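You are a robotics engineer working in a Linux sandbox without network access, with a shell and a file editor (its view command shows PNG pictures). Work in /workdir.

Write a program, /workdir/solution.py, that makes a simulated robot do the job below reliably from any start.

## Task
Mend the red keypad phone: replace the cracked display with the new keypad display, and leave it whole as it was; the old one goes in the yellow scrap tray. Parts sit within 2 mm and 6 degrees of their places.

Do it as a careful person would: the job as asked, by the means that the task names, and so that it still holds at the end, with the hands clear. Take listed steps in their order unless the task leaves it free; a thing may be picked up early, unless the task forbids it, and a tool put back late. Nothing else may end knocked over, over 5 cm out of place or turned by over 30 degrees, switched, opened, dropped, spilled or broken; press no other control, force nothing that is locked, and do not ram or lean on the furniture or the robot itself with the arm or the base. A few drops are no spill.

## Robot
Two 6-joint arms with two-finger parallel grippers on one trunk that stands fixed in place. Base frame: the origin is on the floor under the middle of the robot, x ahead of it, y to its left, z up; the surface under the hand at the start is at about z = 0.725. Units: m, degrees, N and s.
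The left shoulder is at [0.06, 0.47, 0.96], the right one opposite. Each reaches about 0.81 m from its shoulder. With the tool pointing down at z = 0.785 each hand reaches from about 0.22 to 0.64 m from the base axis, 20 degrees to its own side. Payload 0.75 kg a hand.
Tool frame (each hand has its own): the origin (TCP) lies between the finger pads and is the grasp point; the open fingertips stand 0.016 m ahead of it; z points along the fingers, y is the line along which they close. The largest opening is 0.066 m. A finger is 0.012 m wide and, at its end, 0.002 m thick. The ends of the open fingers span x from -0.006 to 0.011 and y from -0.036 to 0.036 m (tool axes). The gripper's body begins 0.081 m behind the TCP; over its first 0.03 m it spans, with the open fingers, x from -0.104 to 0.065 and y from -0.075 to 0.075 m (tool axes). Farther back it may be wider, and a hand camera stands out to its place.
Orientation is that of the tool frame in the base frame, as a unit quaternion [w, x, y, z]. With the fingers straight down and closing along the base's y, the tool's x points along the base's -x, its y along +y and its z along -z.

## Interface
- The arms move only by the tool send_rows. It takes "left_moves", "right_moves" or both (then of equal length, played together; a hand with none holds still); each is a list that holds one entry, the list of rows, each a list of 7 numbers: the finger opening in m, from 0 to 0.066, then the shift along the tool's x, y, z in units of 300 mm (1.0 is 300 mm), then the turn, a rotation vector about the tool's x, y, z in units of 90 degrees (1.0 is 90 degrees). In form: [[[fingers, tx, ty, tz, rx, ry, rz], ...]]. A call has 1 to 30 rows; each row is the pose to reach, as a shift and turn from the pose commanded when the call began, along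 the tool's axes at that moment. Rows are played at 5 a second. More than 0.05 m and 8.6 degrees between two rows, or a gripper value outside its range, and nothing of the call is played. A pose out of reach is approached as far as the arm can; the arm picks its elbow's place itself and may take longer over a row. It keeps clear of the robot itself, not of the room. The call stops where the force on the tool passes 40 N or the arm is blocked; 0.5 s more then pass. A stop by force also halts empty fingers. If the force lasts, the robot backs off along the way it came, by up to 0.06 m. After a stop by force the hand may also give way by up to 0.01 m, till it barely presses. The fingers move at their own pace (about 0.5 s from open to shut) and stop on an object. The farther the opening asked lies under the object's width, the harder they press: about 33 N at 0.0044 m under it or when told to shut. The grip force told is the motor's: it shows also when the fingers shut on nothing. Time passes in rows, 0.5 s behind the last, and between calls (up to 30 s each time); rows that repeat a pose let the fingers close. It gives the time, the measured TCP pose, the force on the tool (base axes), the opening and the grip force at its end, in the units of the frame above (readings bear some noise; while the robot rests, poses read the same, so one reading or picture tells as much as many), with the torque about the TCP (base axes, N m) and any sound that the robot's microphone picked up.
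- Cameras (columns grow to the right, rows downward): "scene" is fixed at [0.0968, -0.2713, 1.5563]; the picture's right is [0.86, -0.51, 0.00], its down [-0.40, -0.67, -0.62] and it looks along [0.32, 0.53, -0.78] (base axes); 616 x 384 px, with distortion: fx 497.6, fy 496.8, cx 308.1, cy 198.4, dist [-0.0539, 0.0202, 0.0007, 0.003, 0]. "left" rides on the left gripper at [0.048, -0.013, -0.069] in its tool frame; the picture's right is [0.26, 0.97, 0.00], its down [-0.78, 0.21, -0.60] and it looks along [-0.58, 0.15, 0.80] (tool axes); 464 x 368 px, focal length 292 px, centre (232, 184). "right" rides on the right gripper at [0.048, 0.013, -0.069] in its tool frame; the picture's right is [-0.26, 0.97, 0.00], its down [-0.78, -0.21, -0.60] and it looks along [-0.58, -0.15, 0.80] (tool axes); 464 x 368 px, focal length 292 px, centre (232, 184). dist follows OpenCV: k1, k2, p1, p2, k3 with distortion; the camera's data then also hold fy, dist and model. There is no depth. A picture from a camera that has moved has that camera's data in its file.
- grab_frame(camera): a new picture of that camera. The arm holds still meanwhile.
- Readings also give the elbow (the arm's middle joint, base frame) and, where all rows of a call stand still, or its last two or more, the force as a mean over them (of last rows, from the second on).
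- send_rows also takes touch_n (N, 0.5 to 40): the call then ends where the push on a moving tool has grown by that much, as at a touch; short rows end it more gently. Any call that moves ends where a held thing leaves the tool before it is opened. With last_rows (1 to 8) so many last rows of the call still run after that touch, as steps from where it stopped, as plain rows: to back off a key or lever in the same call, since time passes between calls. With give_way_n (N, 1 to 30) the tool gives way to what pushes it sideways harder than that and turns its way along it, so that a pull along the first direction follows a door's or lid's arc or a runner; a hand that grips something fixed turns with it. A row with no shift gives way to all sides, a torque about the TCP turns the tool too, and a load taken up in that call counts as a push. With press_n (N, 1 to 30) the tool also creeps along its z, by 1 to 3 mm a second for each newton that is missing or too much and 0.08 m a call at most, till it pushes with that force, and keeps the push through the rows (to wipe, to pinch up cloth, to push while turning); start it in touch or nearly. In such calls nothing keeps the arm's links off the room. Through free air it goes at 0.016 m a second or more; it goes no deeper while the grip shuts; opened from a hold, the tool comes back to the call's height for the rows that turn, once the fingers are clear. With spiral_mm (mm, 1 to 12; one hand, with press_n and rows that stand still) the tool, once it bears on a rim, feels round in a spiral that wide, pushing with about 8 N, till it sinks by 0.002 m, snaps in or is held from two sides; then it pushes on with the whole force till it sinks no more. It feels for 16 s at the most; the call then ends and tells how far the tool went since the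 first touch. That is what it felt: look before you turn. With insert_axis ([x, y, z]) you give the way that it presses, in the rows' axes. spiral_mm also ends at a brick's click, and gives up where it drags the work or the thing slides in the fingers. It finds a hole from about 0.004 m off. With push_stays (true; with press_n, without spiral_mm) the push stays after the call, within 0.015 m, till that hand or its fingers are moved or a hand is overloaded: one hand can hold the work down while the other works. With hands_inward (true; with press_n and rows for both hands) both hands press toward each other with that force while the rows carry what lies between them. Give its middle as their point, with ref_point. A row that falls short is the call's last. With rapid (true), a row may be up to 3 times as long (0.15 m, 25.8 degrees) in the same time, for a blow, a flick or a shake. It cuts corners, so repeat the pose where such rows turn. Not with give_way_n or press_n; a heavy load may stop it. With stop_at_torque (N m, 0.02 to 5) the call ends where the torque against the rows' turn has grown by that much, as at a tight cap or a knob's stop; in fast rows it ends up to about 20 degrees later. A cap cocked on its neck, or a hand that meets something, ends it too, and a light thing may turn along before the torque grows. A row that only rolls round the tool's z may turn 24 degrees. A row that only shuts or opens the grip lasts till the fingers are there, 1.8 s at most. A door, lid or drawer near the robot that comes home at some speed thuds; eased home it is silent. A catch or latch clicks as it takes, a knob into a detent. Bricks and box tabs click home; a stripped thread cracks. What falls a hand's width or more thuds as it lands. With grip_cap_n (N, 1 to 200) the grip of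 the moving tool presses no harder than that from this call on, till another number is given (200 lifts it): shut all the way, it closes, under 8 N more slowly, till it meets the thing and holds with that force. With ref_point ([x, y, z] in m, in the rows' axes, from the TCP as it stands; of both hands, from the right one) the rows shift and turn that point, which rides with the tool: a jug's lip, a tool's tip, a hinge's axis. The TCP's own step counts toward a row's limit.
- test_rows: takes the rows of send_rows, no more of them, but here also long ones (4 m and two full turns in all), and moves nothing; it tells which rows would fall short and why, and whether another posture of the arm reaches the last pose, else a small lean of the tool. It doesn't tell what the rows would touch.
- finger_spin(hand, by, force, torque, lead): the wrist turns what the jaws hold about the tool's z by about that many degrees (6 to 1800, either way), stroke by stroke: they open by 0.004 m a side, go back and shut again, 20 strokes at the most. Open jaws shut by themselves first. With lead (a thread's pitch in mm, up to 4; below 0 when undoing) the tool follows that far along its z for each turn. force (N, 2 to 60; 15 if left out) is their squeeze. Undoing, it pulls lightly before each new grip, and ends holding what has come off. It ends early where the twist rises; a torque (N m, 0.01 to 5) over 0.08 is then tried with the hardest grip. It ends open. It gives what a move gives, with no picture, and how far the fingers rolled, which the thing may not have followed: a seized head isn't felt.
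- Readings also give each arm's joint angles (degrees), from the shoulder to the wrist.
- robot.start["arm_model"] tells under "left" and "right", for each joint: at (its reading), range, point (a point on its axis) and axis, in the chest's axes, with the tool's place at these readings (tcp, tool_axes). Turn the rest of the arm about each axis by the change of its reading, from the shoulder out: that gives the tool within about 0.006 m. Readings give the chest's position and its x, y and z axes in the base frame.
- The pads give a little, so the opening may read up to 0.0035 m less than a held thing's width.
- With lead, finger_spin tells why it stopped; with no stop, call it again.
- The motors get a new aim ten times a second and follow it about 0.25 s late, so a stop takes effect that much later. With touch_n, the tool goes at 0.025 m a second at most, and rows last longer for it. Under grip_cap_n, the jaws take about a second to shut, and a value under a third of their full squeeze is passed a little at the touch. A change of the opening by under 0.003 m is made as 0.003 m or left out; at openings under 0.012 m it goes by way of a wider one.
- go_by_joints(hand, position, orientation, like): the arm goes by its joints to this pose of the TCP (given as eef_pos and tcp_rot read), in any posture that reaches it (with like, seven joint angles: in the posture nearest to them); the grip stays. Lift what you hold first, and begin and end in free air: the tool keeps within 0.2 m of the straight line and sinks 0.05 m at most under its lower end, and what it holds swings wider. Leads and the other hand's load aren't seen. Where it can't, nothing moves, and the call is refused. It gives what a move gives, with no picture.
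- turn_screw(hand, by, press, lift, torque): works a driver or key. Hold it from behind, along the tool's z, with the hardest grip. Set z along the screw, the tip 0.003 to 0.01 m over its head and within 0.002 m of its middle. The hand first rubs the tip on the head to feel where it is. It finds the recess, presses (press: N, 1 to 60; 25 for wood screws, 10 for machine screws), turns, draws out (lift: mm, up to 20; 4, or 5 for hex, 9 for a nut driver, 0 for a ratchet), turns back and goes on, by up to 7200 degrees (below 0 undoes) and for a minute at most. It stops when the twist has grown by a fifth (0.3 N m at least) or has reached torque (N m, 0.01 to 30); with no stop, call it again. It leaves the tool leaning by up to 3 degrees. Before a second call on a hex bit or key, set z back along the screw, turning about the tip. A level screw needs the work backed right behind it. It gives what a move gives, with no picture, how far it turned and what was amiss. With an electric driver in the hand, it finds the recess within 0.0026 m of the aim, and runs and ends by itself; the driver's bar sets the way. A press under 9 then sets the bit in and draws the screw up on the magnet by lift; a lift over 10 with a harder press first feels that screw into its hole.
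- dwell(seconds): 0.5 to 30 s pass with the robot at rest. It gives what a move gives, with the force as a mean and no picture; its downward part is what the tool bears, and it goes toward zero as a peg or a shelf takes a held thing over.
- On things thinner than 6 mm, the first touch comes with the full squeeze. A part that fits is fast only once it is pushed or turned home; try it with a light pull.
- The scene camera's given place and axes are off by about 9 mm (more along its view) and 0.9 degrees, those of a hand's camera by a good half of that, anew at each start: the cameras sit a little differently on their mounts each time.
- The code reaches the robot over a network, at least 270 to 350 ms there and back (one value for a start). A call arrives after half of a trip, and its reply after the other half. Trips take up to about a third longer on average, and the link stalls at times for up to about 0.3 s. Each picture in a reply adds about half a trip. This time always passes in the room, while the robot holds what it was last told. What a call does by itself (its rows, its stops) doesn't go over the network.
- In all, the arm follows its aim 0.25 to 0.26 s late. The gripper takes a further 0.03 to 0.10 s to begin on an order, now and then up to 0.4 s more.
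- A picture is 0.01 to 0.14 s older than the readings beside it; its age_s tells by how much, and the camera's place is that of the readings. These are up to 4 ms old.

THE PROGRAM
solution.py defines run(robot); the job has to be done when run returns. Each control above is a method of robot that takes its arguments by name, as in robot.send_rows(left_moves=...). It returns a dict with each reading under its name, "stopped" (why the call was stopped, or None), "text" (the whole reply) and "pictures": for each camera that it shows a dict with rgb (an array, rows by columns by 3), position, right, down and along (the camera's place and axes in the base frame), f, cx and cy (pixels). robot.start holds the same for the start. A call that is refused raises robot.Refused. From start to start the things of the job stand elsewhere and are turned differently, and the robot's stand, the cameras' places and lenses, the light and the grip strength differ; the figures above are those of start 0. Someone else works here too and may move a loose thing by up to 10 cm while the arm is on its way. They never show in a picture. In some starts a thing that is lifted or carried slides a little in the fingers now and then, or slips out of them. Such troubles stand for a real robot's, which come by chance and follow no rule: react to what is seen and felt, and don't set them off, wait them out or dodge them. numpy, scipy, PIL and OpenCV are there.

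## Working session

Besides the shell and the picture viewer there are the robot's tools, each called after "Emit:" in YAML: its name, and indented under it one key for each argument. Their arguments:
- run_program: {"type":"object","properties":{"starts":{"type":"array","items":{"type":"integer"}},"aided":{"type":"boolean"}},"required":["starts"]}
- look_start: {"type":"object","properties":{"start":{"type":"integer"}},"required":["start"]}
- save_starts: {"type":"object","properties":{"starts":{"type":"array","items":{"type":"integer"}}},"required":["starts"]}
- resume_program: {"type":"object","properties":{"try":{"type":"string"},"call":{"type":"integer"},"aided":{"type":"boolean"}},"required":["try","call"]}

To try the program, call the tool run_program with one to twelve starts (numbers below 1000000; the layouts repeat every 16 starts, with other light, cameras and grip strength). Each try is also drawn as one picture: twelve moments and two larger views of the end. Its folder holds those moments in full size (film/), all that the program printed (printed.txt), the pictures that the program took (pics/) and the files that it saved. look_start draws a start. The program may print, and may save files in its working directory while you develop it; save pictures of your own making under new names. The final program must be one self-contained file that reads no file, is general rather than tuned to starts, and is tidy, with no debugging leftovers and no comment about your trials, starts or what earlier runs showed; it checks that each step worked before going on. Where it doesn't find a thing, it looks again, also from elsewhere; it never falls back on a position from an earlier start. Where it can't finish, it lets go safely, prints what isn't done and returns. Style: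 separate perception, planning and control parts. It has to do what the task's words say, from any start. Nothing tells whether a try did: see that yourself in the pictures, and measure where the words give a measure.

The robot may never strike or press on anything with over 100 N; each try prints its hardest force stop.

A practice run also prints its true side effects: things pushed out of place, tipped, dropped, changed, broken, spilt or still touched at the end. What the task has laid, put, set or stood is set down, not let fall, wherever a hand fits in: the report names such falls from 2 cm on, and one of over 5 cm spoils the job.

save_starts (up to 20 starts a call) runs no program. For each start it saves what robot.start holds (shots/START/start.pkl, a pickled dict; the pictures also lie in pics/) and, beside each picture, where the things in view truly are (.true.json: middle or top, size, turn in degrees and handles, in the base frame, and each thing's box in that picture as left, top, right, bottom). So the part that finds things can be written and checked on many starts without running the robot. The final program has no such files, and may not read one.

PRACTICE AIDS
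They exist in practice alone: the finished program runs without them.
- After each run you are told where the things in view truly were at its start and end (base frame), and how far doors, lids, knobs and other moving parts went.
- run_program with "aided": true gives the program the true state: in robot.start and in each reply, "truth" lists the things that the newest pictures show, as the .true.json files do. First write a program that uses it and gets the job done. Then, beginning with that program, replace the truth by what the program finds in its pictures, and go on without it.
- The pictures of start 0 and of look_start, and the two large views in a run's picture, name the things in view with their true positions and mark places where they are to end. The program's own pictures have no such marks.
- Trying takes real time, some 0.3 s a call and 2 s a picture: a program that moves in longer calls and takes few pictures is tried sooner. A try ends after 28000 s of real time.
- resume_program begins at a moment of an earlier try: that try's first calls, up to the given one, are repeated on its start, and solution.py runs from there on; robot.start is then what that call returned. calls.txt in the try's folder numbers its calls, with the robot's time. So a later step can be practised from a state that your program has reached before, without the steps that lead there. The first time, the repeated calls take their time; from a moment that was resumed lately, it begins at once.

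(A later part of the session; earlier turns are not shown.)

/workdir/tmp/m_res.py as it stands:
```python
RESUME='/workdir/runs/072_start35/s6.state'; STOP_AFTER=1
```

```bash
cd /workdir; cat src/c_hand.py
```

```text
TABLE_HEIGHT = 727.0
TRAVEL_HEIGHT = 45.0
HOVER = 16.0
GRIP_TOLERANCE = np.array([1.5, 1.2, 0.4, 0.6, 1.0, 0.7])
RETIRED_POSTURE = np.array([20.0, 0.0, 100.0, 0.0, 80.0, 20.0])
FIRST_TOUCH, SQUEEZE = 5.0, 25.0
RESTING = (4, 4, 3, 1.5, 1.5, 4)
IN_FINGERS = np.array([3, 1.5, 3, 3, 6, 1.5])


class Hand:
    """An arm with its camera: looks at things and handles them, in the bench's frame."""

    def __init__(self, robot, name, places):
        self.robot, self.name, self.places = robot, name, places
        self.arm = Arm(robot, name)
        self.mount = inverse(View(robot.start["pictures"][name]).camera) @ self.arm.tip
        self.bearings = None
        self.at_work = self.calibrated = False
        self.held = self.pinch = self.grasp = None
        self.trim = 0.0  # how much higher to grip in the phone, as failed grips have shown

    # Looking

    def tip(self):
        return self.bearings.tip(self.arm.joints)

    def camera(self):
        return self.tip() @ inverse(self.mount)

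    def snapshot(self):
        return dev_picture(self)  #DEV
        return View(self.robot.grab_frame(camera=self.name)["pictures"][self.name])

    def picture(self, of=None):
        """A view in which the fingers, and whatever else they hold than the thing looked for, are marked as in the way."""
        view = self.snapshot()
        view.hide_fingers(self.mount, self.arm.opening)
        if self.held and self.held is not of:
            view.hidden |= view.shadow_of(apply(self.mount @ self.grasp, self.held.corners * (1.2, 1, 1)))
        return view

    def calibrate(self):
        """Finds, once, how the camera sits on the hand. Tells whether that is known."""
        if not self.calibrated:
            view = self.snapshot()
            match = find_mount(view, self.mount, self.arm.opening)
            log('   mount', to_six(inverse(self.mount) @ match.pose), '%.2f %d' % (match.share, match.seen), view.spread); dev_save(view)  #DEV
            if match.share > 0.7:
                self.mount, self.calibrated = match.pose, True
        return self.calibrated

    def find_bench(self, first):
        """The pose of the vice, which may be some centimetres from where the bearings put it, or None.

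        The `first` time, the closed phone tells which way round it stands.
        """
        view, model = self.picture(), phone_edges if first else vice_edges
        expected = inverse(self.camera())
        starts = [expected] + [m for m, _ in view.sweep(model, expected, 110, 2.0)]
        starts = [m @ turn(z=yaw) for m in starts for yaw in (0, 180)
                  if first or (inverse(expected) @ m @ turn(z=yaw))[0, 0] > 0]
        matches = [view.fit(model, m, (20, 20, 20, 5, 5, 5), (16, 10, 6, 4, 3, 3)) for m in starts]
        match = max(matches, key=lambda m: m.seen * m.share)
        log('   bench', to_six(inverse(expected) @ match.pose), '%.2f %d' % (match.share, match.seen), sorted(int(m.seen * m.share) for m in matches)); view.fit(model, match.pose, (1,) * 6, (3,)); view.fits = view.fits[-1:]; dev_save(view)  #DEV
        return self.camera() @ match.pose if match.good(0.7 if first else 0.6) and match.seen > 120 else None

    def take_bearings(self, tip):
        """Notes that the fingertips are seen to be at `tip`."""
        if not self.bearings.sightings:
            bench = level(self.arm.tip @ inverse(tip))
            self.bearings = Bearings(self.arm.kin, shift(z=TABLE_HEIGHT - bench[2, 3]) @ bench)
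        self.bearings.add(self.arm.joints, tip)

    def measure(self, thing, guess, sigma, spans):
        """The pose of a thing near `guess`, or None. Over the phone the same picture corrects the bearings."""
        view = self.picture(thing)
        bench = inverse(self.camera())
        if thing is not TRAY and beside_tray(guess, self.places[TRAY]):
            view.hidden |= view.shadow_of(apply(bench @ self.places[TRAY], TRAY.corners))
        match = find_near(view, thing, bench @ guess, sigma, spans)
        if match is None: dev_save(view); log('   ', view.name, thing.name[:7], 'NOT SEEN')  #DEV
        if match is None:
            return None
        note = '%.2f %d' % (match.share, match.seen)  #DEV
        if (np.abs(self.tip()[:2, 3]) < (70, 40)).all():
            view.hidden |= view.shadow_of(apply(match.pose, thing.corners * (1.1, 1, 1)))
            vice = view.fit(bench_edges, bench, (2, 2, 2, 0.5, 0.5, 0.5))
            if vice.share < 0.8:
                vice = view.fit(bench_edges, bench, (4, 4, 3, 1, 1, 1), start=view.scan(bench_edges, bench, (9, 9, 0), 1.0))
            note += ' / %.2f %d dpred %s' % (vice.share, vice.seen, (inverse(vice.pose) @ self.mount)[:3, 3] - self.tip()[:3, 3])  #DEV
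            if vice.share < 0.6 and vice.in_sight > 90:
                dev_save(view); log('    vice', note)  #DEV
                raise Trouble("the vice is not where it was")
            if vice.good():
                self.take_bearings(inverse(vice.pose) @ self.mount)
        dev_save(view); found = self.camera() @ match.pose  #DEV
        log('   ', view.name, thing.name[:7], 'off' if in_phone(found) else 'at', to_six(inverse(thing.seat) @ found if in_phone(found) else found), note)  #DEV
        return self.camera() @ match.pose

    def see(self, thing, guess, span=5):
        where = self.measure(thing, guess, RESTING, (span, span, 0))
        if where is None:
            raise Trouble(f"the {thing.name} is not where it was expected")
        return where

    def see_held(self):
        """Measures anew how the held part sits in the fingers, and returns its pose."""
        self.check_hold()
        axes = np.abs(self.pinch.frame[:3, :3])
        sigma = np.r_[axes @ IN_FINGERS[:3], axes @ IN_FINGERS[3:]]
        where = self.measure(self.held, self.tip() @ self.grasp, sigma, axes @ (7.1, 2.1, 4.1))
        if where is None:
            raise Trouble(f"the {self.held.name} is not seen in the fingers")
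        self.grasp = inverse(self.tip()) @ where
        log('        grasp', to_six(inverse(self.grasp) @ turn(x=180)), 'op %.1f' % self.arm.opening, 'F', self.arm.force)  #DEV
        return where

    def holds(self):
        return bool(self.held) and max(self.pinch.width - self.pinch.tab - 4.5, 1.5) < self.arm.opening < self.pinch.width + 1.5

    def check_hold(self):
        if not self.holds():
            raise Trouble(f"the fingers do not hold the {self.held.name}")

    # Moving

    def move(self, *tips, pace=20.0, free=True):
        self.arm.move([self.bearings.joints_for(tip, self.arm.joints) for tip in tips], pace, free)

    def trace(self, steps):
        """Goes through steps of a fingertip pose and a force to push with."""
        path = [self.bearings.joints_for(tip, self.arm.joints) for tip, _ in steps]
        self.arm.trace(path, [self.bearings.bench[:3, :3] @ force for _, force in steps])

    def lowest(self, tip):
        """The height of the lowest point of the fingers and of what they hold, with the fingertips at `tip`."""
        points = block(-FINGER_HALF, FINGER_HALF, self.arm.opening / 2, 0.0, 0.0)
        if self.held:
            points = np.vstack([points, apply(self.grasp, self.held.corners)])
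        return apply(tip, points)[:, 2].min()

    def rise(self, height=TRAVEL_HEIGHT, pace=8.0):
        """Goes straight up till the fingers and what they hold are at a height."""
        goal = shift(z=height - self.lowest(self.tip())) @ self.tip()
        for _ in range(5):
            if self.lowest(self.tip()) > height - 3:
                return
            self.move(goal, pace=pace)
            log('        rise', gap(self.tip(), goal))  #DEV
        raise Trouble(f"the {self.name} hand does not come up")

    def jump_over(self, tip):
        joints = self.bearings.posture_for(shift(z=40) @ tip)
        log('        JUMP', joints)  #DEV
        self.arm.jump(self.arm.kin.forward(joints), joints)

    def travel(self, tip):
        """Goes, clear of all on the mat, to a pose or to over it."""
        goal = shift(z=max(0.0, TRAVEL_HEIGHT - self.lowest(tip))) @ tip
        if abs(self.bearings.posture_for(goal)[5] - self.arm.joints[5]) > 120:
            self.rise(TRAVEL_HEIGHT + 40)
            self.jump_over(goal)
        self.rise()
        self.move(goal)
        log('        travel', gap(self.tip(), goal))  #DEV

    def settle(self, tip, tolerance, tries=6):
        """Moves till the fingertips are within `tolerance` (mm and degrees, bench axes) of a pose, or held up."""
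        aim, held_up = tip, 0
        for count in range(tries):
            self.arm.approach(self.bearings.joints_for(aim, self.arm.joints))
            miss = gap(self.tip(), tip)
            log('        settle', count, miss)  #DEV
            held_up = held_up + 1 if miss[2] > 2.5 else 0
            if (np.abs(miss) < tolerance).all() or held_up == 2:
                break
            aim = offset(aim, -np.clip(miss, -1.5, 1.5) / (count + 2))

    def go_and_look(self, tip):
        """Goes to a viewpoint, with the fingers wide open."""
        if not self.at_work:
            self.jump_over(tip)
            self.at_work = True
        self.rise()
        self.arm.fingers = WIDE_OPEN
        self.travel(tip)

    def retire(self, ahead=340.0, aside=0.8):
        """Goes up and aside, out of the other arm's way."""
        kin = self.arm.kin
        if self.at_work:
            self.rise(110.0, pace=20.0)
        tip = shift(ahead, aside * kin.shoulder[1], kin.shoulder[2] + 20) @ turn(y=180)
        self.arm.jump(tip, kin.joints_for(tip, RETIRED_POSTURE))
        self.at_work = False

    # Handling

    def hover(self, part, where, grip):
        """Brings the open fingers over a part that lies near `where`; returns its pose, at once if it lies much otherwise."""
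        self.rise()
        self.arm.fingers = grip.opening
        self.travel(grip.on(where, HOVER))
        expected, where = where, self.see(part, where, 20)
        off = np.abs(gap(self.tip(), grip.on(where, HOVER)))
        if (off[:3].max() > 6 or off[3:].max() > 4) and alike(where, expected):
            self.move(grip.on(where, HOVER), pace=10.0)
            where = self.see(part, where, 20)
        return where

    def close_in(self, part, where, grip):
        """Brings the open fingers down round a part; returns its pose."""
        self.settle(grip.on(where, part.size[2] + 2), (2, 1.8, 2, 1, 1, 1))
        where = self.see(part, where)
        trim, limits, tolerance = self.trim, (6, 3, 3, 3), GRIP_TOLERANCE.copy()
        if not near_seat(part, where):
            trim, limits, tolerance[2] = 0.0, (6, 3), max(tolerance[2], (part.flank - grip.foot - LEAST_BITE) / 3)
        for hopeless in limits:
            self.settle(grip.on(where, trim), GRIP_TOLERANCE, tries=8)
            where = self.see(part, where)
            off = (np.abs(gap(self.tip(), grip.on(where, trim))) / tolerance).max()
            if off < 1.3 or off > hopeless:
                break
        if off > 3:
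            raise Snag(f"the fingers do not get round the {part.name}")
        return where

    def take(self, part, where, grip):
        """Grips the part over which the hand hovers, and lifts it."""
        where = self.close_in(part, where, grip)
        self.held, self.pinch, self.grasp = part, grip.pinch, inverse(self.tip()) @ where
        log('        before', to_six(inverse(self.grasp) @ turn(x=180)))  #DEV
        self.squeeze()
        if not self.holds():
            if near_seat(part, where):
                self.trim = np.clip(self.trim + 0.4 * np.sign(self.arm.opening - grip.pinch.width), -0.8, 1.2)
            raise Snag(f"the fingers shut beside the {part.name}")
        gripped = self.tip()
        self.move(shift(z=13) @ gripped, pace=3.0, free=False)
        log('        lift', gap(self.tip(), gripped), self.arm.force)  #DEV
        if gap(self.tip(), gripped)[2] < 3:
            self.let_go()
            if part.rails and near_seat(part, where) and grip.pinch is part.pinches[0]:
                self.pry(part, where, grip)
            raise Snag(f"the {part.name} does not come off")
        self.rise(self.lowest(gripped) + 13, pace=3.0)
        self.see_held()

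    def squeeze(self):
        for force in (FIRST_TOUCH, SQUEEZE):
            self.arm.set_fingers(0, grip_cap_n=force)

    def pry(self, part, where, grip):
        """Loosens a wedged part: pinches one side of it against the far side of the phone's body and rolls that side up."""
        def at(side, roll):
            return (shift(part.seat[0, 3], -side * BODY_HALF, BODY_FLANK - part.foot) @ turn(x=side * roll)
                    @ shift(y=side * (BODY_HALF + part.size[1] / 2) / 2) @ grip.tip)

        side = max((-1, 1), key=lambda side: self.arm.kin.spare_reach(self.bearings.bench @ at(side, 12)))
        self.arm.fingers = WIDE_OPEN
        for height, tolerance in ((12, 2.0), (0, (1.8, 0.8, 0.5, 1, 1, 1))):
            self.see(part, where, 10)
            self.settle(shift(z=height) @ at(side, 6), tolerance)
        self.squeeze()
        try:
            self.move(at(side, 12), pace=1.5, free=False)
        finally:
            self.arm.set_fingers(WIDE_OPEN)

    def let_go(self):
        """Opens the fingers and lifts them off the part; returns where it should lie."""
        where = self.tip() @ self.grasp
        if self.holds():
            self.arm.relax()
        self.held = None
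        self.arm.set_fingers(self.pinch.width + RELEASE)
        if slant(where) > 50:
            self.move(self.tip() @ shift(z=-35), pace=5.0)
        self.rise(self.lowest(self.tip()) + HOVER, pace=5.0)
        return where

    def carry(self, place):
        """Brings the held part over a place."""
        self.travel(place @ inverse(self.grasp))
        self.see_held()

    def set_down(self, place):
        """Lowers the held part from over `place` till it rests there, and lets go."""
        tip = place @ inverse(self.grasp)
        self.settle(shift(z=10) @ tip, (2, 1.5, 2, 1, 1, 1), tries=2)
        self.move(shift(z=3) @ tip, pace=4.0, free=False)
        for depth in (1, 3, 5, 7):
            self.move(shift(z=-depth) @ tip, pace=2.0, free=False)
            log('        down', gap(self.tip(), tip), self.arm.force)  #DEV
            if gap(self.tip(), tip)[2] > 1.5 - depth:
                break
        part, where = self.held, self.let_go()
        flat = level(where)
        return shift(z=apply(where, part.corners)[:, 2].min() - apply(flat, part.corners)[:, 2].min()) @ flat

    def insert(self, flush):
        """Works the held part into its place in the phone, far end first, and lets go.

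        It is set down tilted and short of its place, swept from side to side till that end
        drops between the walls, slid home and laid flat.
        """
        part = self.held
        short, home = -1.6 * part.slide, 0.4 * part.slide
        down, along = np.array([0.0, 0.0, -1.0]), np.array([part.slide, 0.0, 0.0])

        def at(x, y=0.0, z=0.0, pitch=part.tilt, yaw=0.0):
            rise = part.size[0] / 2 * np.sin(np.radians(pitch))
            return part.seat @ shift(x, y, z + rise) @ turn(y=pitch, z=yaw) @ inverse(self.grasp)

        self.travel(at(short, z=part.depth + 8))
        self.see_held()
        for _ in range(4):
            self.move(at(short, z=part.depth + 8), pace=8.0)
            self.see_held()
            self.settle(at(short, z=part.depth + 3), (1.0, 1.0, 1.2, 0.5, 0.7, 0.35))
            self.see_held()
            self.trace([(at(short, z=z), down * 2 * (z < 0.1)) for z in np.linspace(part.depth + 2, 0, 6)]
                       + [(at(short, y), down * 2.5) for y in 1.8 * np.sin(np.arange(1, 13) * np.pi / 6)]
                       + [(at(x), down * 2.5 + along) for x in (short / 2, 0, home, home)])
            heights = corner_heights(part, self.see_held()) - flush
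            log('      tilted', heights)  #DEV
            if heights[2:].max() < 0.6 * part.depth:
                break
        pitches = np.r_[np.linspace(part.tilt, 0, 13)[1:], np.zeros(5)]
        self.trace([(at(home, 0.5 * np.sin(i * np.pi / 2), 0.0, pitch, 0.4 * np.sin(i * np.pi / 3)), down * 4 + along)
                    for i, pitch in enumerate(pitches)])
        log('      flat', corner_heights(part, self.see_held()) - flush)  #DEV
        return self.let_go()

    def press(self, part, where, grip):
        """Pushes a part home with a fingertip on each of its sides. Tells whether it snapped."""
        corner = np.clip(grip.lean / 4, -1, 1) * FINGER_HALF * grip.tip[0, 0]
        touch = level(where) @ shift(corner, 0, part.size[2] - part.foot) @ grip.tip
        self.arm.fingers = 2 * part.rails - FINGER_THICK
        self.move(shift(z=10) @ touch)
        self.settle(shift(z=3.5) @ touch, (1.5, 0.8, 1.5, 0.7, 1.5, 1.5))
        snaps = self.arm.snaps
        self.trace([(shift(z=z) @ touch, np.zeros(3)) for z in (2, 1, 0)])
        for force in (8, 14, 19, 24, 28):
            self.trace([(shift(z=-0.6) @ touch, np.array([0, 0, -force * share])) for share in (0.8, 1, 1)])
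            log('      press', force, self.arm.force, gap(self.tip(), touch))  #DEV
            if self.arm.snaps > snaps:
                break
        self.rise(self.lowest(touch) + HOVER, pace=5.0)
        return self.arm.snaps > snaps
```

```bash
cd /workdir; cat src/d_job.py; cat dev/m0.py dev/m_drop.py dev/build.sh dev/final.sh
```

```text
# --------------------------------------------------------------------- job

LOOKOUTS = [(0, -130), (0, 130), (0, 0), (-70, -220), (70, -220), (70, -80), (-70, -80), (-70, 80), (70, 80),
            (70, 220), (-70, 220)]
ASIDES = np.array([(0, 0), (0, 0), (0, 0), (20, 15), (-20, -15), (0, 0), (15, -25), (-15, 25)])
UNDER = {BEZEL: NEW_DISPLAY, COVER: KEYS}
FLUSH, UNSNAPPED = 0.7, 2.2
MOST_TROUBLES = 14
MOST_TROUBLES = 8  #DEV


class Repair:
    """The steps of the job, and what is known of where the loose things are."""

    def __init__(self, robot):
        self.robot = robot
        self.places = {part: part.seat for part in (COVER, KEYS, BEZEL, OLD_DISPLAY)}
        self.hands = [Hand(robot, name, self.places) for name in ("left", "right")]
        self.unsure = {NEW_DISPLAY, TRAY}
        self.flush = {}
        self.searches = 0
        self.plan = Planner(self.hands, self.places)
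        self.to_do = ([(self.survey, TRAY, "find the {}"), (self.survey, NEW_DISPLAY, "find the {}")]
                      + [(self.take_off, part, "take off the {}") for part in (COVER, KEYS, BEZEL)]
                      + [(self.scrap, OLD_DISPLAY, "lay the {} in the scrap tray")]
                      + [(self.fit, part, "fit the {}") for part in (NEW_DISPLAY, BEZEL, KEYS, COVER)])

    # Finding things

    def overviews(self):
        """Pictures of the table: the first at hand, then others with the arms in one place after another."""
        yield View(self.robot.start["pictures"]["scene"])
        for ahead, aside in ((340, 0.8), (300, 1.3), (420, 1.2), (330, 0.45)):
            for hand in self.hands:
                hand.retire(ahead, aside)
            for camera in ("scene", "left", "right"):
                yield View(self.robot.grab_frame(camera=camera)["pictures"][camera])

    def find_phone(self):
        for view in self.overviews():
            found, score = view.sweep(phone_edges, inverse(view.camera) @ shift(450, 0, TABLE_HEIGHT), 320, 4.0)[0]
            log('   scene %.2f' % score, to_six(view.camera @ found))  #DEV
            if score < 0.6:
                continue
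            for hand in self.hands:
                hand.bearings = Bearings(hand.arm.kin, view.camera @ found)
            plan = self.plan.fitting(COVER, COVER.seat)
            if plan and self.bring_in(plan[0].hand):
                return
        raise Trouble("the phone is not to be found")

    def worker(self):
        return next((hand for hand in self.hands if hand.at_work), None)

    def bring_in(self, hand):
        """Brings a hand over the phone, the other one out of its way. Tells whether it has its bearings."""
        other = next(h for h in self.hands if h is not hand)
        log('USE', hand.name)  #DEV
        if not hand.at_work:
            other.retire()
        if other.bearings.sightings and not hand.bearings.sightings:
            hand.bearings = Bearings(hand.arm.kin, other.bearings.bench)
        first = not hand.bearings.sightings and not other.bearings.sightings
        for point, distance in (((0, 0, 0), 110), ((0, 45, 0), 150), ((0, -45, 0), 130)):
            tip = self.plan.viewpoint(hand, point, distance)
            if tip is not None:
                hand.go_and_look(tip)
                vice = hand.find_bench(first) if hand.calibrate() else None
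                if vice is not None:
                    tip = inverse(vice) @ hand.tip()
                    allowance = np.inf if first else 3 if hand.bearings.sightings else 35
                    if np.linalg.norm((apply(vice, VICE.points) - VICE.points)[:, :2], axis=1).max() > allowance:
                        self.follow(shift(*vice[:2, 3]) @ turn(z=heading(vice)))
                    hand.take_bearings(tip)
                    return True
        hand.retire()
        return False

    def follow(self, moved):
        """Takes the bench's frame along with a vice that has moved; the mat and what lies on it stay behind."""
        log('FOLLOW', to_six(moved))  #DEV
        for hand in self.hands:
            hand.bearings.follow(moved)
        self.plan.mat = inverse(moved) @ self.plan.mat
        self.places.update({thing: inverse(moved) @ where for thing, where in self.places.items() if not in_phone(where)})

    def use(self, hand):
        if not hand.at_work and not self.bring_in(hand):
            raise Trouble(f"the {hand.name} hand does not get its bearings")

    def locate(self, thing):
        """Where a thing is. If that is in doubt, it is looked for from one place after another, each time a little aside."""
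        if thing not in self.unsure:
            return self.places[thing]
        others = [where for other, where in self.places.items() if other not in self.unsure and not in_phone(where)
                  and TRAY not in (thing, other) and (thing, other) != (OLD_DISPLAY, NEW_DISPLAY)]
        aside, self.searches = ASIDES[self.searches % len(ASIDES)], self.searches + 1
        for point in ([self.places[thing][:2, 3]] if thing in self.places else []) + LOOKOUTS:
            point = point + aside
            hands = sorted(self.hands, key=lambda hand: not hand.at_work)
            hand = next((hand for hand in hands if self.plan.viewpoint(hand, (*point, 0), 130) is not None), None)
            if hand is None:
                continue
            self.use(hand)
            tip = self.plan.viewpoint(hand, (*point, 0), 130)
            if tip is None:
                continue
            hand.go_and_look(tip)
            view = hand.picture()
            where = spot(view, inverse(hand.camera()), thing, point, others)
            dev_save(view); dev_true(view, thing)  #DEV
            if where is not None:
                self.unsure.discard(thing)
                self.places[thing] = where
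                return where
        raise Trouble(f"the {thing.name} is not to be found")

    def confirm(self, hand, thing, guess, span=6):
        """Looks at a thing from where the hand is. Tells whether it was seen near `guess`."""
        where = hand.measure(thing, guess, RESTING, (span, span, 0))
        self.places[thing] = guess if where is None else where
        if where is None:
            self.unsure.add(thing)
        return where is not None

    # Handling things

    def reach_for(self, part, plan):
        """Brings a hand over a part as `plan` has it; returns the grip and the place to go to, or None and None.

        The plan is made anew once that hand has its bearings, and whenever the part is seen to lie otherwise.
        """
        for tries in range(6):
            expected = self.locate(part)
            grip, place = plan(part, expected) or (None, None)
            if grip is None:
                return None, None
            if not grip.hand.at_work:
                self.use(grip.hand)
                continue
            log('PLAN', plan.__name__, part.name, grip.hand.name, 'pinch', (part.pinches + part.back_pinches).index(grip.pinch), 'lean', grip.lean, 'z %.1f' % grip.tip[2, 3], 'op %d' % grip.opening, to_six(place)[[0, 1, 5]], *self.plan.note)  #DEV
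            where = self.places[part] = grip.hand.hover(part, expected, grip)
            if part is not NEW_DISPLAY and height_over_seat(part, where) < 1.4:
                self.flush.setdefault(part, corner_heights(part, where))
            if alike(where, expected, np.array([3.5, 3.5, 3, 4, 4, 6]) * max(1, tries - 1)):
                return grip, place
        raise Trouble(f"the {part.name} is never seen the same way twice")

    def take(self, part, grip):
        try:
            grip.hand.take(part, self.places[part], grip)
        except Snag:
            self.plan.snags.append(grip.on(self.places[part]))
            raise
        self.plan.snags.clear()

    def flush_of(self, part):
        """How a part's corners read when it is home, as the first close look in the phone has told."""
        return self.flush.get(OLD_DISPLAY if part is NEW_DISPLAY else part, 0.3)

    def height(self, part):
        return height_over_seat(part, self.places[part], self.flush_of(part))

    def put_down(self, hand, place):
        part = hand.held
        if not self.confirm(hand, part, hand.set_down(place), 8):
            raise Trouble(f"the {part.name} is not where it was set down")

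    def park(self, part):
        """Sets a part down on a free spot of the mat. If it cannot be taken, something that hems it in is moved instead."""
        neighbours = self.plan.in_the_way(part)
        for moved in [part] + neighbours if len(self.plan.snags) < 3 else neighbours + [part]:
            grip, place = self.reach_for(moved, self.plan.parking)
            if grip:
                self.take(moved, grip)
                grip.hand.carry(place)
                self.put_down(grip.hand, place)
                break
        if not grip or moved is not part:
            raise Trouble(f"no hand can lay the {part.name} aside")

    def pick_up(self, part, plan):
        """Takes a part in the grip that `plan` gives; where there is none, by way of the mat."""
        for _ in range(3):
            grip, _ = self.reach_for(part, plan)
            if grip:
                self.take(part, grip)
                return grip
            self.park(part)
        raise Trouble(f"no hand can take the {part.name} where it has to go")

    # The steps: each looks at how things stand and does what is left, so it can be taken again

    def survey(self, thing):
        if not self.worker():
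            self.find_phone()
        self.locate(thing)

    def take_off(self, part):
        where = self.locate(part)
        if where[2, 3] > 3 or slant(where) > 3 or face_down(where):
            self.park(part)

    def scrap(self, part):
        if in_tray(part, self.locate(part), self.locate(TRAY)):
            return
        hand = self.pick_up(part, self.plan.scrapping).hand
        place = self.plan.place_in_tray(part, hand)
        for _ in range(2):
            if place is None:
                raise Trouble(f"the {part.name} cannot be laid in the tray from this grip")
            hand.carry(place)
            if not self.confirm(hand, TRAY, self.places[TRAY], 12):
                raise Trouble("the scrap tray is not where it was")
            aimed, place = place, self.plan.place_in_tray(part, hand)
            if place is not None and np.abs(gap(place, aimed)).max() < 15:
                break
        self.put_down(hand, aimed if place is None else place)
        self.confirm(hand, TRAY, self.places[TRAY], 12)
        if not in_tray(part, self.places[part], self.locate(TRAY)):
            raise Trouble(f"the {part.name} is not in the tray")

    def fit(self, part):
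        """Puts a part in the phone. One that only seems to stand high is left to the next snap to decide."""
        if UNDER.get(part) in self.unsure:
            self.take_off(part)
            self.fit(UNDER[part])
        grip, most = None, UNSNAPPED if part.rails else FLUSH
        for _ in range(3):
            if near_seat(part, self.locate(part)) and not (grip and self.height(part) < most):
                grip = self.reach_for(part, self.plan.fitting)[0]
            if grip and self.height(part) < most:
                break
            grip = self.pick_up(part, self.plan.fitting)
            self.places[part] = grip.hand.see(part, grip.hand.insert(self.flush_of(part)))
            log('      released', corner_heights(part, self.places[part]) - self.flush_of(part), 'flush', self.flush_of(part))  #DEV
        allowed = UNSNAPPED
        if part.rails and self.height(part) < UNSNAPPED:
            allowed = 1.5 * FLUSH if grip.hand.press(part, self.places[part], grip) else FLUSH
            self.places[part] = grip.hand.see(part, self.places[part])
            log('      pressed', allowed, corner_heights(part, self.places[part]) - self.flush_of(part))  #DEV
        if self.height(part) > allowed:
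            if part.rails:
                self.unsure.add(UNDER[part])
            raise Trouble(f"the {part.name} does not go home")

    # Keeping at it

    def unload(self):
        """Frees the working hand: puts what it still holds back where it took it, and rises."""
        hand = self.worker()
        if hand and hand.held:
            part = hand.held
            self.unsure.add(part)
            if hand.holds():
                hand.travel(self.places[part] @ inverse(hand.grasp))
                self.places[part] = hand.set_down(self.places[part])
            else:
                self.places[part] = hand.let_go()
        if hand:
            hand.rise()

    def carry_out(self):
        troubles, smooth = 0, True
        while self.to_do and troubles <= MOST_TROUBLES:
            step, thing, _ = self.to_do[0]
            dev_step(self)  #DEV
            try:
                self.unload()
                if not smooth and self.worker():
                    self.bring_in(self.worker())
                step(thing)
                self.to_do.pop(0)
                self.plan.mishaps.clear()
                smooth = True
            except (Trouble, np.linalg.LinAlgError) as trouble:
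                print(f"trouble: {trouble}")
                log('TROUBLE', trouble); dev_truth(self)  #DEV
                troubles, smooth = troubles + 1, False
                self.unsure.add(thing)
                self.plan.mishaps += [hand.tip() for hand in self.hands if hand.at_work]

    def withdraw(self):
        for _ in range(3):
            try:
                self.unload()
                if self.worker():
                    self.worker().retire()
                return
            except Trouble as trouble:
                print(f"trouble: {trouble}")


def run(robot):
    robot = Robot(robot)  #DEV
    repair = dev_resume(robot) or Repair(robot)  #DEV
    #FINAL repair = Repair(robot)
    try:
        repair.carry_out()
    except Exception: import traceback; log(traceback.format_exc())  #DEV
    finally:
        repair.withdraw()
    for _, thing, words in repair.to_do:
        print("not done:", words.format(thing.name))
    log('END', 'DONE' if not repair.to_do else 'NOT DONE', 'calls', robot.calls, 'real %d' % (time.time() - _BEAT[1]))  #DEV

# stress test: lets the held part fall at a random place of a carry
import random
MOST_TROUBLES=22
_R=random.Random(os.getcwd()); _DROPS={}; _WANT=None
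_travel=Hand.travel; _play=Arm.play
def travel(self,tip):
    if self.held and np.linalg.norm((tip-self.tip())[:2,3])>40:
        key=(self.held.name,np.linalg.norm(self.tip()[:2,3])<50)
        if _DROPS.get(key,0)<1 and sum(_DROPS.values())<MOST_DROPS and _R.random()<CHANCE.get(self.held.name.split()[0],0):
            _DROPS[key]=1; self.rise()
            goal=shift(z=max(0.0,TRAVEL_HEIGHT-self.lowest(tip)))@tip
            if abs(self.bearings.posture_for(goal)[5]-self.arm.joints[5])<=120:
                here=self.tip(); way=np.linalg.norm((goal-here)[:2,3])
                d=_R.uniform(0,way) if _R.random()<0.5 else _R.uniform(15,min(70,way))
                if not key[1]: d=way-d
                self.arm.drop=(d/way,self.pinch.width)
                log('DROP',self.held.name,'at',(here+(goal-here)*d/way)[:3,3])
                self.move(goal)
    _travel(self,tip)
def play(self,tips,**o):
    if getattr(self,'drop',None):
        (f,w),self.drop=self.drop,None
        tips=[self.command]+tips[:-2]; n=len(tips)-1; six=to_six(inverse(tips[0])@tips[-1])
        at=lambda u: tips[0]@to_pose(six*np.clip(u/n,0,1))
        k=int(f*n); ph=f*n-k
        us=[ph+i for i in range(k+3)]
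        back=TIP@inverse(self.command); rows=[]
        for i,u in enumerate(us):
            x=to_six(back@at(u)@inverse(TIP)); rows.append([(min(w+6,66) if i>k else 0)/1000,*(x[:3]/300).tolist(),*(x[3:]/90).tolist()])
        self.call(self.robot.send_rows,**{self.name+'_moves':[rows]}); self.command=at(us[-1]); self.set_fingers(0)
        self.command,self.doubt=self.command_for(self.joints),10.0; self.rest()
        raise Trouble('emulated drop')
    return _play(self,tips,**o)
Hand.travel=travel; Arm.play=play
MOST_DROPS=3
CHANCE=dict(cover=.4,keypad=.5,bezel=.5,cracked=.7,new=.6)
#!/bin/sh
cd /workdir; cat src/a_geom.py src/b_see.py src/b_parts.py src/b_plan.py src/c_arm.py src/c_hand.py src/d_job.py dev/dbg.py dev/dbg2.py $1 > solution.py; python3 -m py_compile solution.py
#!/bin/sh
# builds the stripped program into $1 (default solution.py)
cd /workdir; out=${1:-solution.py}
cat src/a_geom.py src/b_see.py src/b_parts.py src/b_plan.py src/c_arm.py src/c_hand.py src/d_job.py | grep -v '#DEV' | sed 's/#FINAL //' > $out
python3 -m py_compile $out; python3 -m pyflakes $out 2>/dev/null; wc -l $out
```

Emit:
resume_program:
  try: "072_start70"
  call: 102
  aided: true

```text
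start 70: the program ran to its end; ended at 207 s after 41 calls; force stops 0; side effects: none; picture: runs/074_start70/film.png
truly, at the start (base frame, m): new keypad display middle [0.417, -0.025, 0.738], turned -90.0 degrees; grey keypad middle [0.393, 0.07, 0.763], turned -90.0 degrees; keypad phone body middle [0.42, 0.07, 0.753], turned -90.0 degrees; steel display bezel middle [0.442, 0.07, 0.76], turned -90.0 degrees; red front cover middle [0.42, 0.07, 0.76], turned -90.0 degrees; cracked display middle [0.442, 0.07, 0.758], turned -90.0 degrees; scrap top [0.325, -0.052, 0.733], turned 5.0 degrees; yellow scrap tray middle [0.325, -0.052, 0.74], turned 5.0 degrees; phone vice middle [0.42, 0.07, 0.742], turned -90.0 degrees; green repair mat middle [0.42, 0.07, 0.73], turned -90.0 degrees; charger switch middle [0.575, -0.25, 0.747], turned to -12.0 degrees (shut -12.0, open 12.0); red screwdriver middle [0.62, -0.087, 0.732], turned -86.0 degrees; battery charger middle [0.62, -0.22, 0.737], turned -90.0 degrees; spare battery middle [0.624, -0.005, 0.727], turned -88.0 degrees; spare battery middle [0.612, 0.08, 0.727], turned -93.0 degrees; spare battery middle [0.6, 0.165, 0.727], turned -84.0 degrees
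truly, at the end (base frame, m): new keypad display middle [0.418, -0.025, 0.738], turned -90.0 degrees; white key board middle [0.425, 0.147, 0.732], turned -90.0 degrees; grey keypad middle [0.424, 0.147, 0.736], turned -90.0 degrees; keypad phone body middle [0.42, 0.07, 0.753], turned -90.0 degrees; steel display bezel middle [0.42, 0.272, 0.731], turned -90.0 degrees; red front cover middle [0.422, 0.212, 0.733], turned -90.0 degrees; cracked display middle [0.441, 0.07, 0.758], turned -90.0 degrees; scrap top [0.325, -0.052, 0.733], turned 5.0 degrees; yellow scrap tray middle [0.325, -0.052, 0.74], turned 5.0 degrees; phone vice middle [0.42, 0.07, 0.742], turned -90.0 degrees; green repair mat middle [0.42, 0.07, 0.73], turned -90.0 degrees; red screwdriver middle [0.62, -0.087, 0.732], turned -86.0 degrees; spare battery middle [0.624, -0.005, 0.727], turned -88.0 degrees; spare battery middle [0.612, 0.08, 0.727], turned -93.0 degrees; spare battery middle [0.6, 0.165, 0.727], turned -84.0 degrees; battery charger middle [0.62, -0.22, 0.737], turned -90.0 degrees
truly, parts that move: charger switch turns from -12 (shut) to 12 (open) degrees: -12 at the start, -12 to -12 on the way, -12 at the end; heat knob turns from 0 (shut) to 120 (open) degrees: 0 at the start, 0 to 0 on the way, 0 at the end; stand rest turns from -15 (shut) to 30 (open) degrees: 0 at the start, 0 to 0 on the way, 0 at the end
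```

```bash
cd /workdir; ls runs/074_start70; cat runs/074_start70/log.txt | cut -c1-220 | head -120; cat dev/dbg.py dev/dbg2.py; cat dev/res.sh
```

```text
calls.txt
end.state
film
film.png
log.txt
pics
printed.txt
solution.py
v023.jpg
v023.pkl
v024.jpg
v024.pkl
v025.jpg
v025.pkl
v026.jpg
v026.pkl
v027.jpg
v027.pkl
v028.jpg
v028.pkl
v029.jpg
v029.pkl
FLIP bezel 102
NO PLAN bezel
FLIP cover 102
NO PLAN cover
FLIP new display 102
USE right
        rise [ 1.19 -0.01 -1.26  0.15 -0.02 -0.11]
        JUMP [  62.02   42.92   60.04  -19.38   52.68 -139.53]
        travel [-0.58  0.06 -0.53 -0.05  0.17  0.13]
   mount [-7.07 -4.27  6.49  0.05  0.08  0.02] 0.97 113 [0.15 0.09 0.28 0.27 0.27 0.21]
   bench [-1.7  -4.88 -1.53  0.56  1.62 -1.28] 1.00 289 [75, 75, 289, 289, 289]
PLAN overturning new display right pinch 3 lean 36 z 3.2 op 46 [  92.56 -182.    112.05] cost 98.2 spare [108, 155] clear [60, 189] swing [50, -142]
        travel [-1.09 -1.95 -0.2  -0.3   0.19 -0.29]
    v025 new dis at [ -1.04 -96.     7.57  -0.58   0.64  -0.16] 0.99 186
    v026 new dis at [ -0.79 -96.16   7.46  -0.67   0.89  -0.26] 0.99 185
        settle 0 [-1.19  0.48 -0.56  0.08  0.17  0.32]
    v027 new dis at [ -0.86 -95.91   7.47  -0.59   0.8   -0.21] 0.99 186
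        settle 0 [-0.09  1.2   0.25  0.18 -0.06 -0.06]
        settle 1 [-0.6  -1.24 -0.92 -0.54  0.19 -0.05]
        settle 2 [-0.24  0.3  -0.1   0.19  0.19 -0.05]
    v028 new dis at [ -0.64 -95.77   7.17  -0.32   0.84  -0.18] 0.99 185
        before [-14.3    0.15   3.15   0.46 -36.65  -0.24]
        lift [ 0.44 -0.05 11.49  0.03 -0.14  0.24] [ 1.4  1.4 -1.2]
    v029 new dis at [  0.73 -96.19  19.15   0.37   0.68  -0.26] 0.99 161
        grasp [-14.69   0.12   3.14  -0.2  -36.88   0.39] op 35.1 F [ 1.4  1.4 -1.2]
        rise [-0.72  0.23  0.05  0.13  0.07 -0.16]
        JUMP [ 53.87  37.97  98.67 -98.07  48.76 133.61]
TROUBLE a move was refused (it found no way there; nothing moved)
        travel [-0.32  1.19  0.94  0.17  0.06  0.03]
        settle 0 [-0.35 -0.75 -0.45  0.07  0.14 -0.34]
        down [-0.08 -0.23 -0.76  0.03 -0.08  0.15] [-0.3 -0.3  2. ]
        down [ 0.65  0.54 -0.63  0.24 -0.19 -0.14] [-0.1  0.6  1.6]
        rise [-0.16  0.27 -1.65  0.    0.21 -0.02]
        rise [-0.21 -0.25 -0.85 -0.01 -0.06 -0.03]

import pickle, time, os
np.set_printoptions(precision=2, suppress=True, linewidth=170)
_LOG = open('log.txt','a')
def log(*a):
    print(*a, file=_LOG, flush=True)
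def truth(r, name):
    for t in r.get('truth',[]):
        if t['name']==name: return t
def extra(r):
    return [l for l in r['text'].split('\n') if not l.startswith(('stops so far','left_','right_','left joints','right joints','chest','time_s'))]
def overlay(view, fits=None, s=2):
    im=cv2.resize(view.rgb[:,:,::-1],None,fx=s,fy=s,interpolation=cv2.INTER_CUBIC)
    for edges,m,seen,found,miss in fits or view.fits[-1:]:
        for p,a,b,c in zip(view.project(apply(m,edges.points)),seen,found,miss):
            col=(255,0,0) if not a else (0,0,255) if not b else (0,255,255) if abs(c)>.9 else (255,0,255)
            cv2.circle(im,tuple(np.round((p*s+(s-1)/2)*8).astype(int).tolist()),8,col,-1,shift=3)
    return im
import io, types
class _P(pickle.Pickler):
    def persistent_id(s,o):
        if type(o).__name__=='Robot': return 'ROBOT'
        for k in ('COVER','KEYS','BEZEL','OLD_DISPLAY','NEW_DISPLAY','TRAY'):
            if o is globals().get(k): return 'G:'+k
        if isinstance(o,(type,types.FunctionType)) and globals().get(o.__name__) is o and o.__module__ not in ('builtins',) and not o.__module__.startswith(('numpy','scipy')): return 'G:'+o.__name__
def freeze(o,path):
    with open(path,'wb') as f: _P(f).dump(o)
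def thaw(path,robot=None):
    class U(pickle.Unpickler):
        def persistent_load(s,i): return robot if i=='ROBOT' else globals()[i[2:]]
    return U(open(path,'rb')).load()

DEV=True; _N=[0]
def dev_picture(hand):
    r=hand.robot.grab_frame(camera=hand.name); _N[0]+=1; p=r['pictures'][hand.name]; v=View(p); v.name='v%03d'%_N[0]; v.rgb=p['rgb']; v.fits=[]
    v.d=dict(pictures={hand.name:p},truth=r.get('truth',[]),mount=hand.mount,opening=hand.arm.opening,tip=hand.tip(),grasp=hand.grasp,held=hand.held and hand.held.name,time=r.get('time_s'))
    v.hand=hand
    return v
def dev_save(v):
    v.d['tip']=v.hand.tip(); pickle.dump(v.d,open(v.name+'.pkl','wb')); cv2.imwrite(v.name+'.jpg',overlay(v,v.fits or None) if v.fits else v.rgb[:,:,::-1])
import threading
_BEAT=[time.time(),time.time()]
def _watch():
    while True:
        time.sleep(2)
        if time.time()-_BEAT[0]>150 or time.time()-_BEAT[1]>3300: log('WATCHDOG'); os._exit(3)
class Robot:
    """my own counting wrapper; leaves the real object untouched"""
    def __init__(s,real): s.real=real; s.calls=0; s.start=real.start; s.Refused=real.Refused; _BEAT[:]=[time.time()]*2; threading.Thread(target=_watch,daemon=True).start()
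    def _do(s,f,k):
        s.calls+=1; r=f(**k); _BEAT[0]=time.time(); return r
    def send_rows(s,**k): return s._do(s.real.send_rows,k)
    def grab_frame(s,**k): return s._do(s.real.grab_frame,k)
    def go_by_joints(s,**k): return s._do(s.real.go_by_joints,k)
_STEP=[0]; RESUME=None; STOP_AFTER=0
def dev_step(J):
    step,thing,_=J.to_do[0]; k=_STEP[0]; _STEP[0]+=1
    freeze((J,_N[0],k,J.robot.calls),'s%d.state'%k)
    log('STEP',k,step.__name__,thing.name,'call',J.robot.calls,'t',max(h.arm.reply['time_s'] for h in J.hands))
def dev_truth(J):
    h=J.worker()
    if h:
        for t in h.arm.reply.get('truth',[]):
            if any(w in t['name'] for w in ('display','cover','key','tray','vice')): log('      truth',t['name'],t['centre'],t['yaw'],t['tilt'])
def dev_resume(robot):
    if RESUME:
        J,_N[0],_STEP[0],robot.calls=thaw(RESUME,robot)
        J.plan.__dict__.setdefault('snags',[]); J.__dict__.setdefault('searches',0)
        J.plan.__dict__.setdefault('mishaps',[])
        for h in J.hands:
            h.places=J.places
            if h.held and not getattr(h,'pinch',None): h.pinch=h.held.pinches[0]
        if STOP_AFTER: J.to_do=J.to_do[:STOP_AFTER]
        return J
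_TN={'cover':('cover',),'keypad':('grey keypad','key board'),'bezel':('bezel',),'cracked':('cracked',),'new':('new keypad',),'scrap':('scrap tray',)}
def dev_true(view,thing):
    T=view.d['truth']; v=[t for t in T if t['name']=='green repair mat']
    for t in T:
        if v and any(w in t['name'] for w in _TN[thing.name.split()[0]]): log('   TRUE',t['name'],(np.array(t['centre'])-v[0]['centre'])*1000+(0,0,1),'yaw',t['yaw']+90,'tilt',t['tilt'])
#!/bin/sh
# dev/res.sh RUN K [N]: build a program that resumes at step K of RUN (and does only N steps)
cd /workdir
echo "RESUME='/workdir/runs/$1/s$2.state'; STOP_AFTER=${3:-0}" > tmp/m_res.py
dev/build.sh tmp/m_res.py; grep "^STEP $2 " runs/$1/log.txt
```

```bash
cd /workdir; cp -r src old/src8_facedown; rm -rf src; cp -r old/src7 src; ls src; diff -r src old/src6 | head -80; dev/build.sh dev/m0.py; cat dev/sum.sh
df -h . | tail -1; du -sh runs
```

```text
a_geom.py
b_parts.py
b_plan.py
b_see.py
c_arm.py
c_hand.py
d_job.py
diff -r src/b_plan.py old/src6/b_plan.py
63,68d62
< def beside_tray(where, tray):
<     """Whether a part lies so close by the tray that the rim may hide some of it."""
<     middle = (inverse(tray) @ where)[:3, 3]
<     return middle[2] < 30 and covers(TRAY.solid.area, middle, 35.0) and not covers(TRAY.solid.area, middle, 0.0)
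< 
< 
111d104
<         self.mishaps = []  # fingertip poses in which the present step has gone wrong in any way
114,115c107,109
<     def strain(self, hand, tips):
<         """A cost for poses that near the end of the arm's reach or the robot's stand, roll the wrist far, or have failed."""
---
>     @staticmethod
>     def strain(hand, tips):
>         """A cost that grows as poses near the end of the arm's reach or the robot's stand, or need the wrist rolled round."""
117,118d110
<         failed = sum(np.abs(tip - other)[:2, 3].max() < 15 and np.abs(tip - other)[:3, :3].max() < 0.15
<                      for tip in tips for other in self.mishaps)
128c120
<         return max(costs) + 12 * (True in sides) + 40 * (len(sides) - 1) + 8 * failed
---
>         return max(costs) + 12 * (True in sides) + 40 * (len(sides) - 1)
diff -r src/c_hand.py old/src6/c_hand.py
16,17c16,17
<     def __init__(self, robot, name, places):
<         self.robot, self.name, self.places = robot, name, places
---
>     def __init__(self, robot, name):
>         self.robot, self.name = robot, name
81,82d80
<         if thing is not TRAY and beside_tray(guess, self.places[TRAY]):
<             view.hidden |= view.shadow_of(apply(bench @ self.places[TRAY], TRAY.corners))
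diff -r src/d_job.py old/src6/d_job.py
18a19
>         self.hands = [Hand(robot, "left"), Hand(robot, "right")]
20d20
<         self.hands = [Hand(robot, name, self.places) for name in ("left", "right")]
276d275
<                 self.plan.mishaps.clear()
283d281
<                 self.plan.mishaps += [hand.tip() for hand in self.hands if hand.at_work]
#!/bin/sh
# brief account of the last N runs
cd /workdir; date
for d in $(ls -d runs/* | tail -${1:-1}); do echo "== $d"; grep -E "^(STEP|PLAN|DROP|TROUBLE|END|WATCH|Trace|  File|[A-Za-z]*Error)|released|pressed|TEXT" $d/log.txt | grep -v "heard: \(pop\|snap\)'\]" | cut -c1-150; done
/dev/vda        252G  8.7G   73G  11% /
7.2G	runs
```

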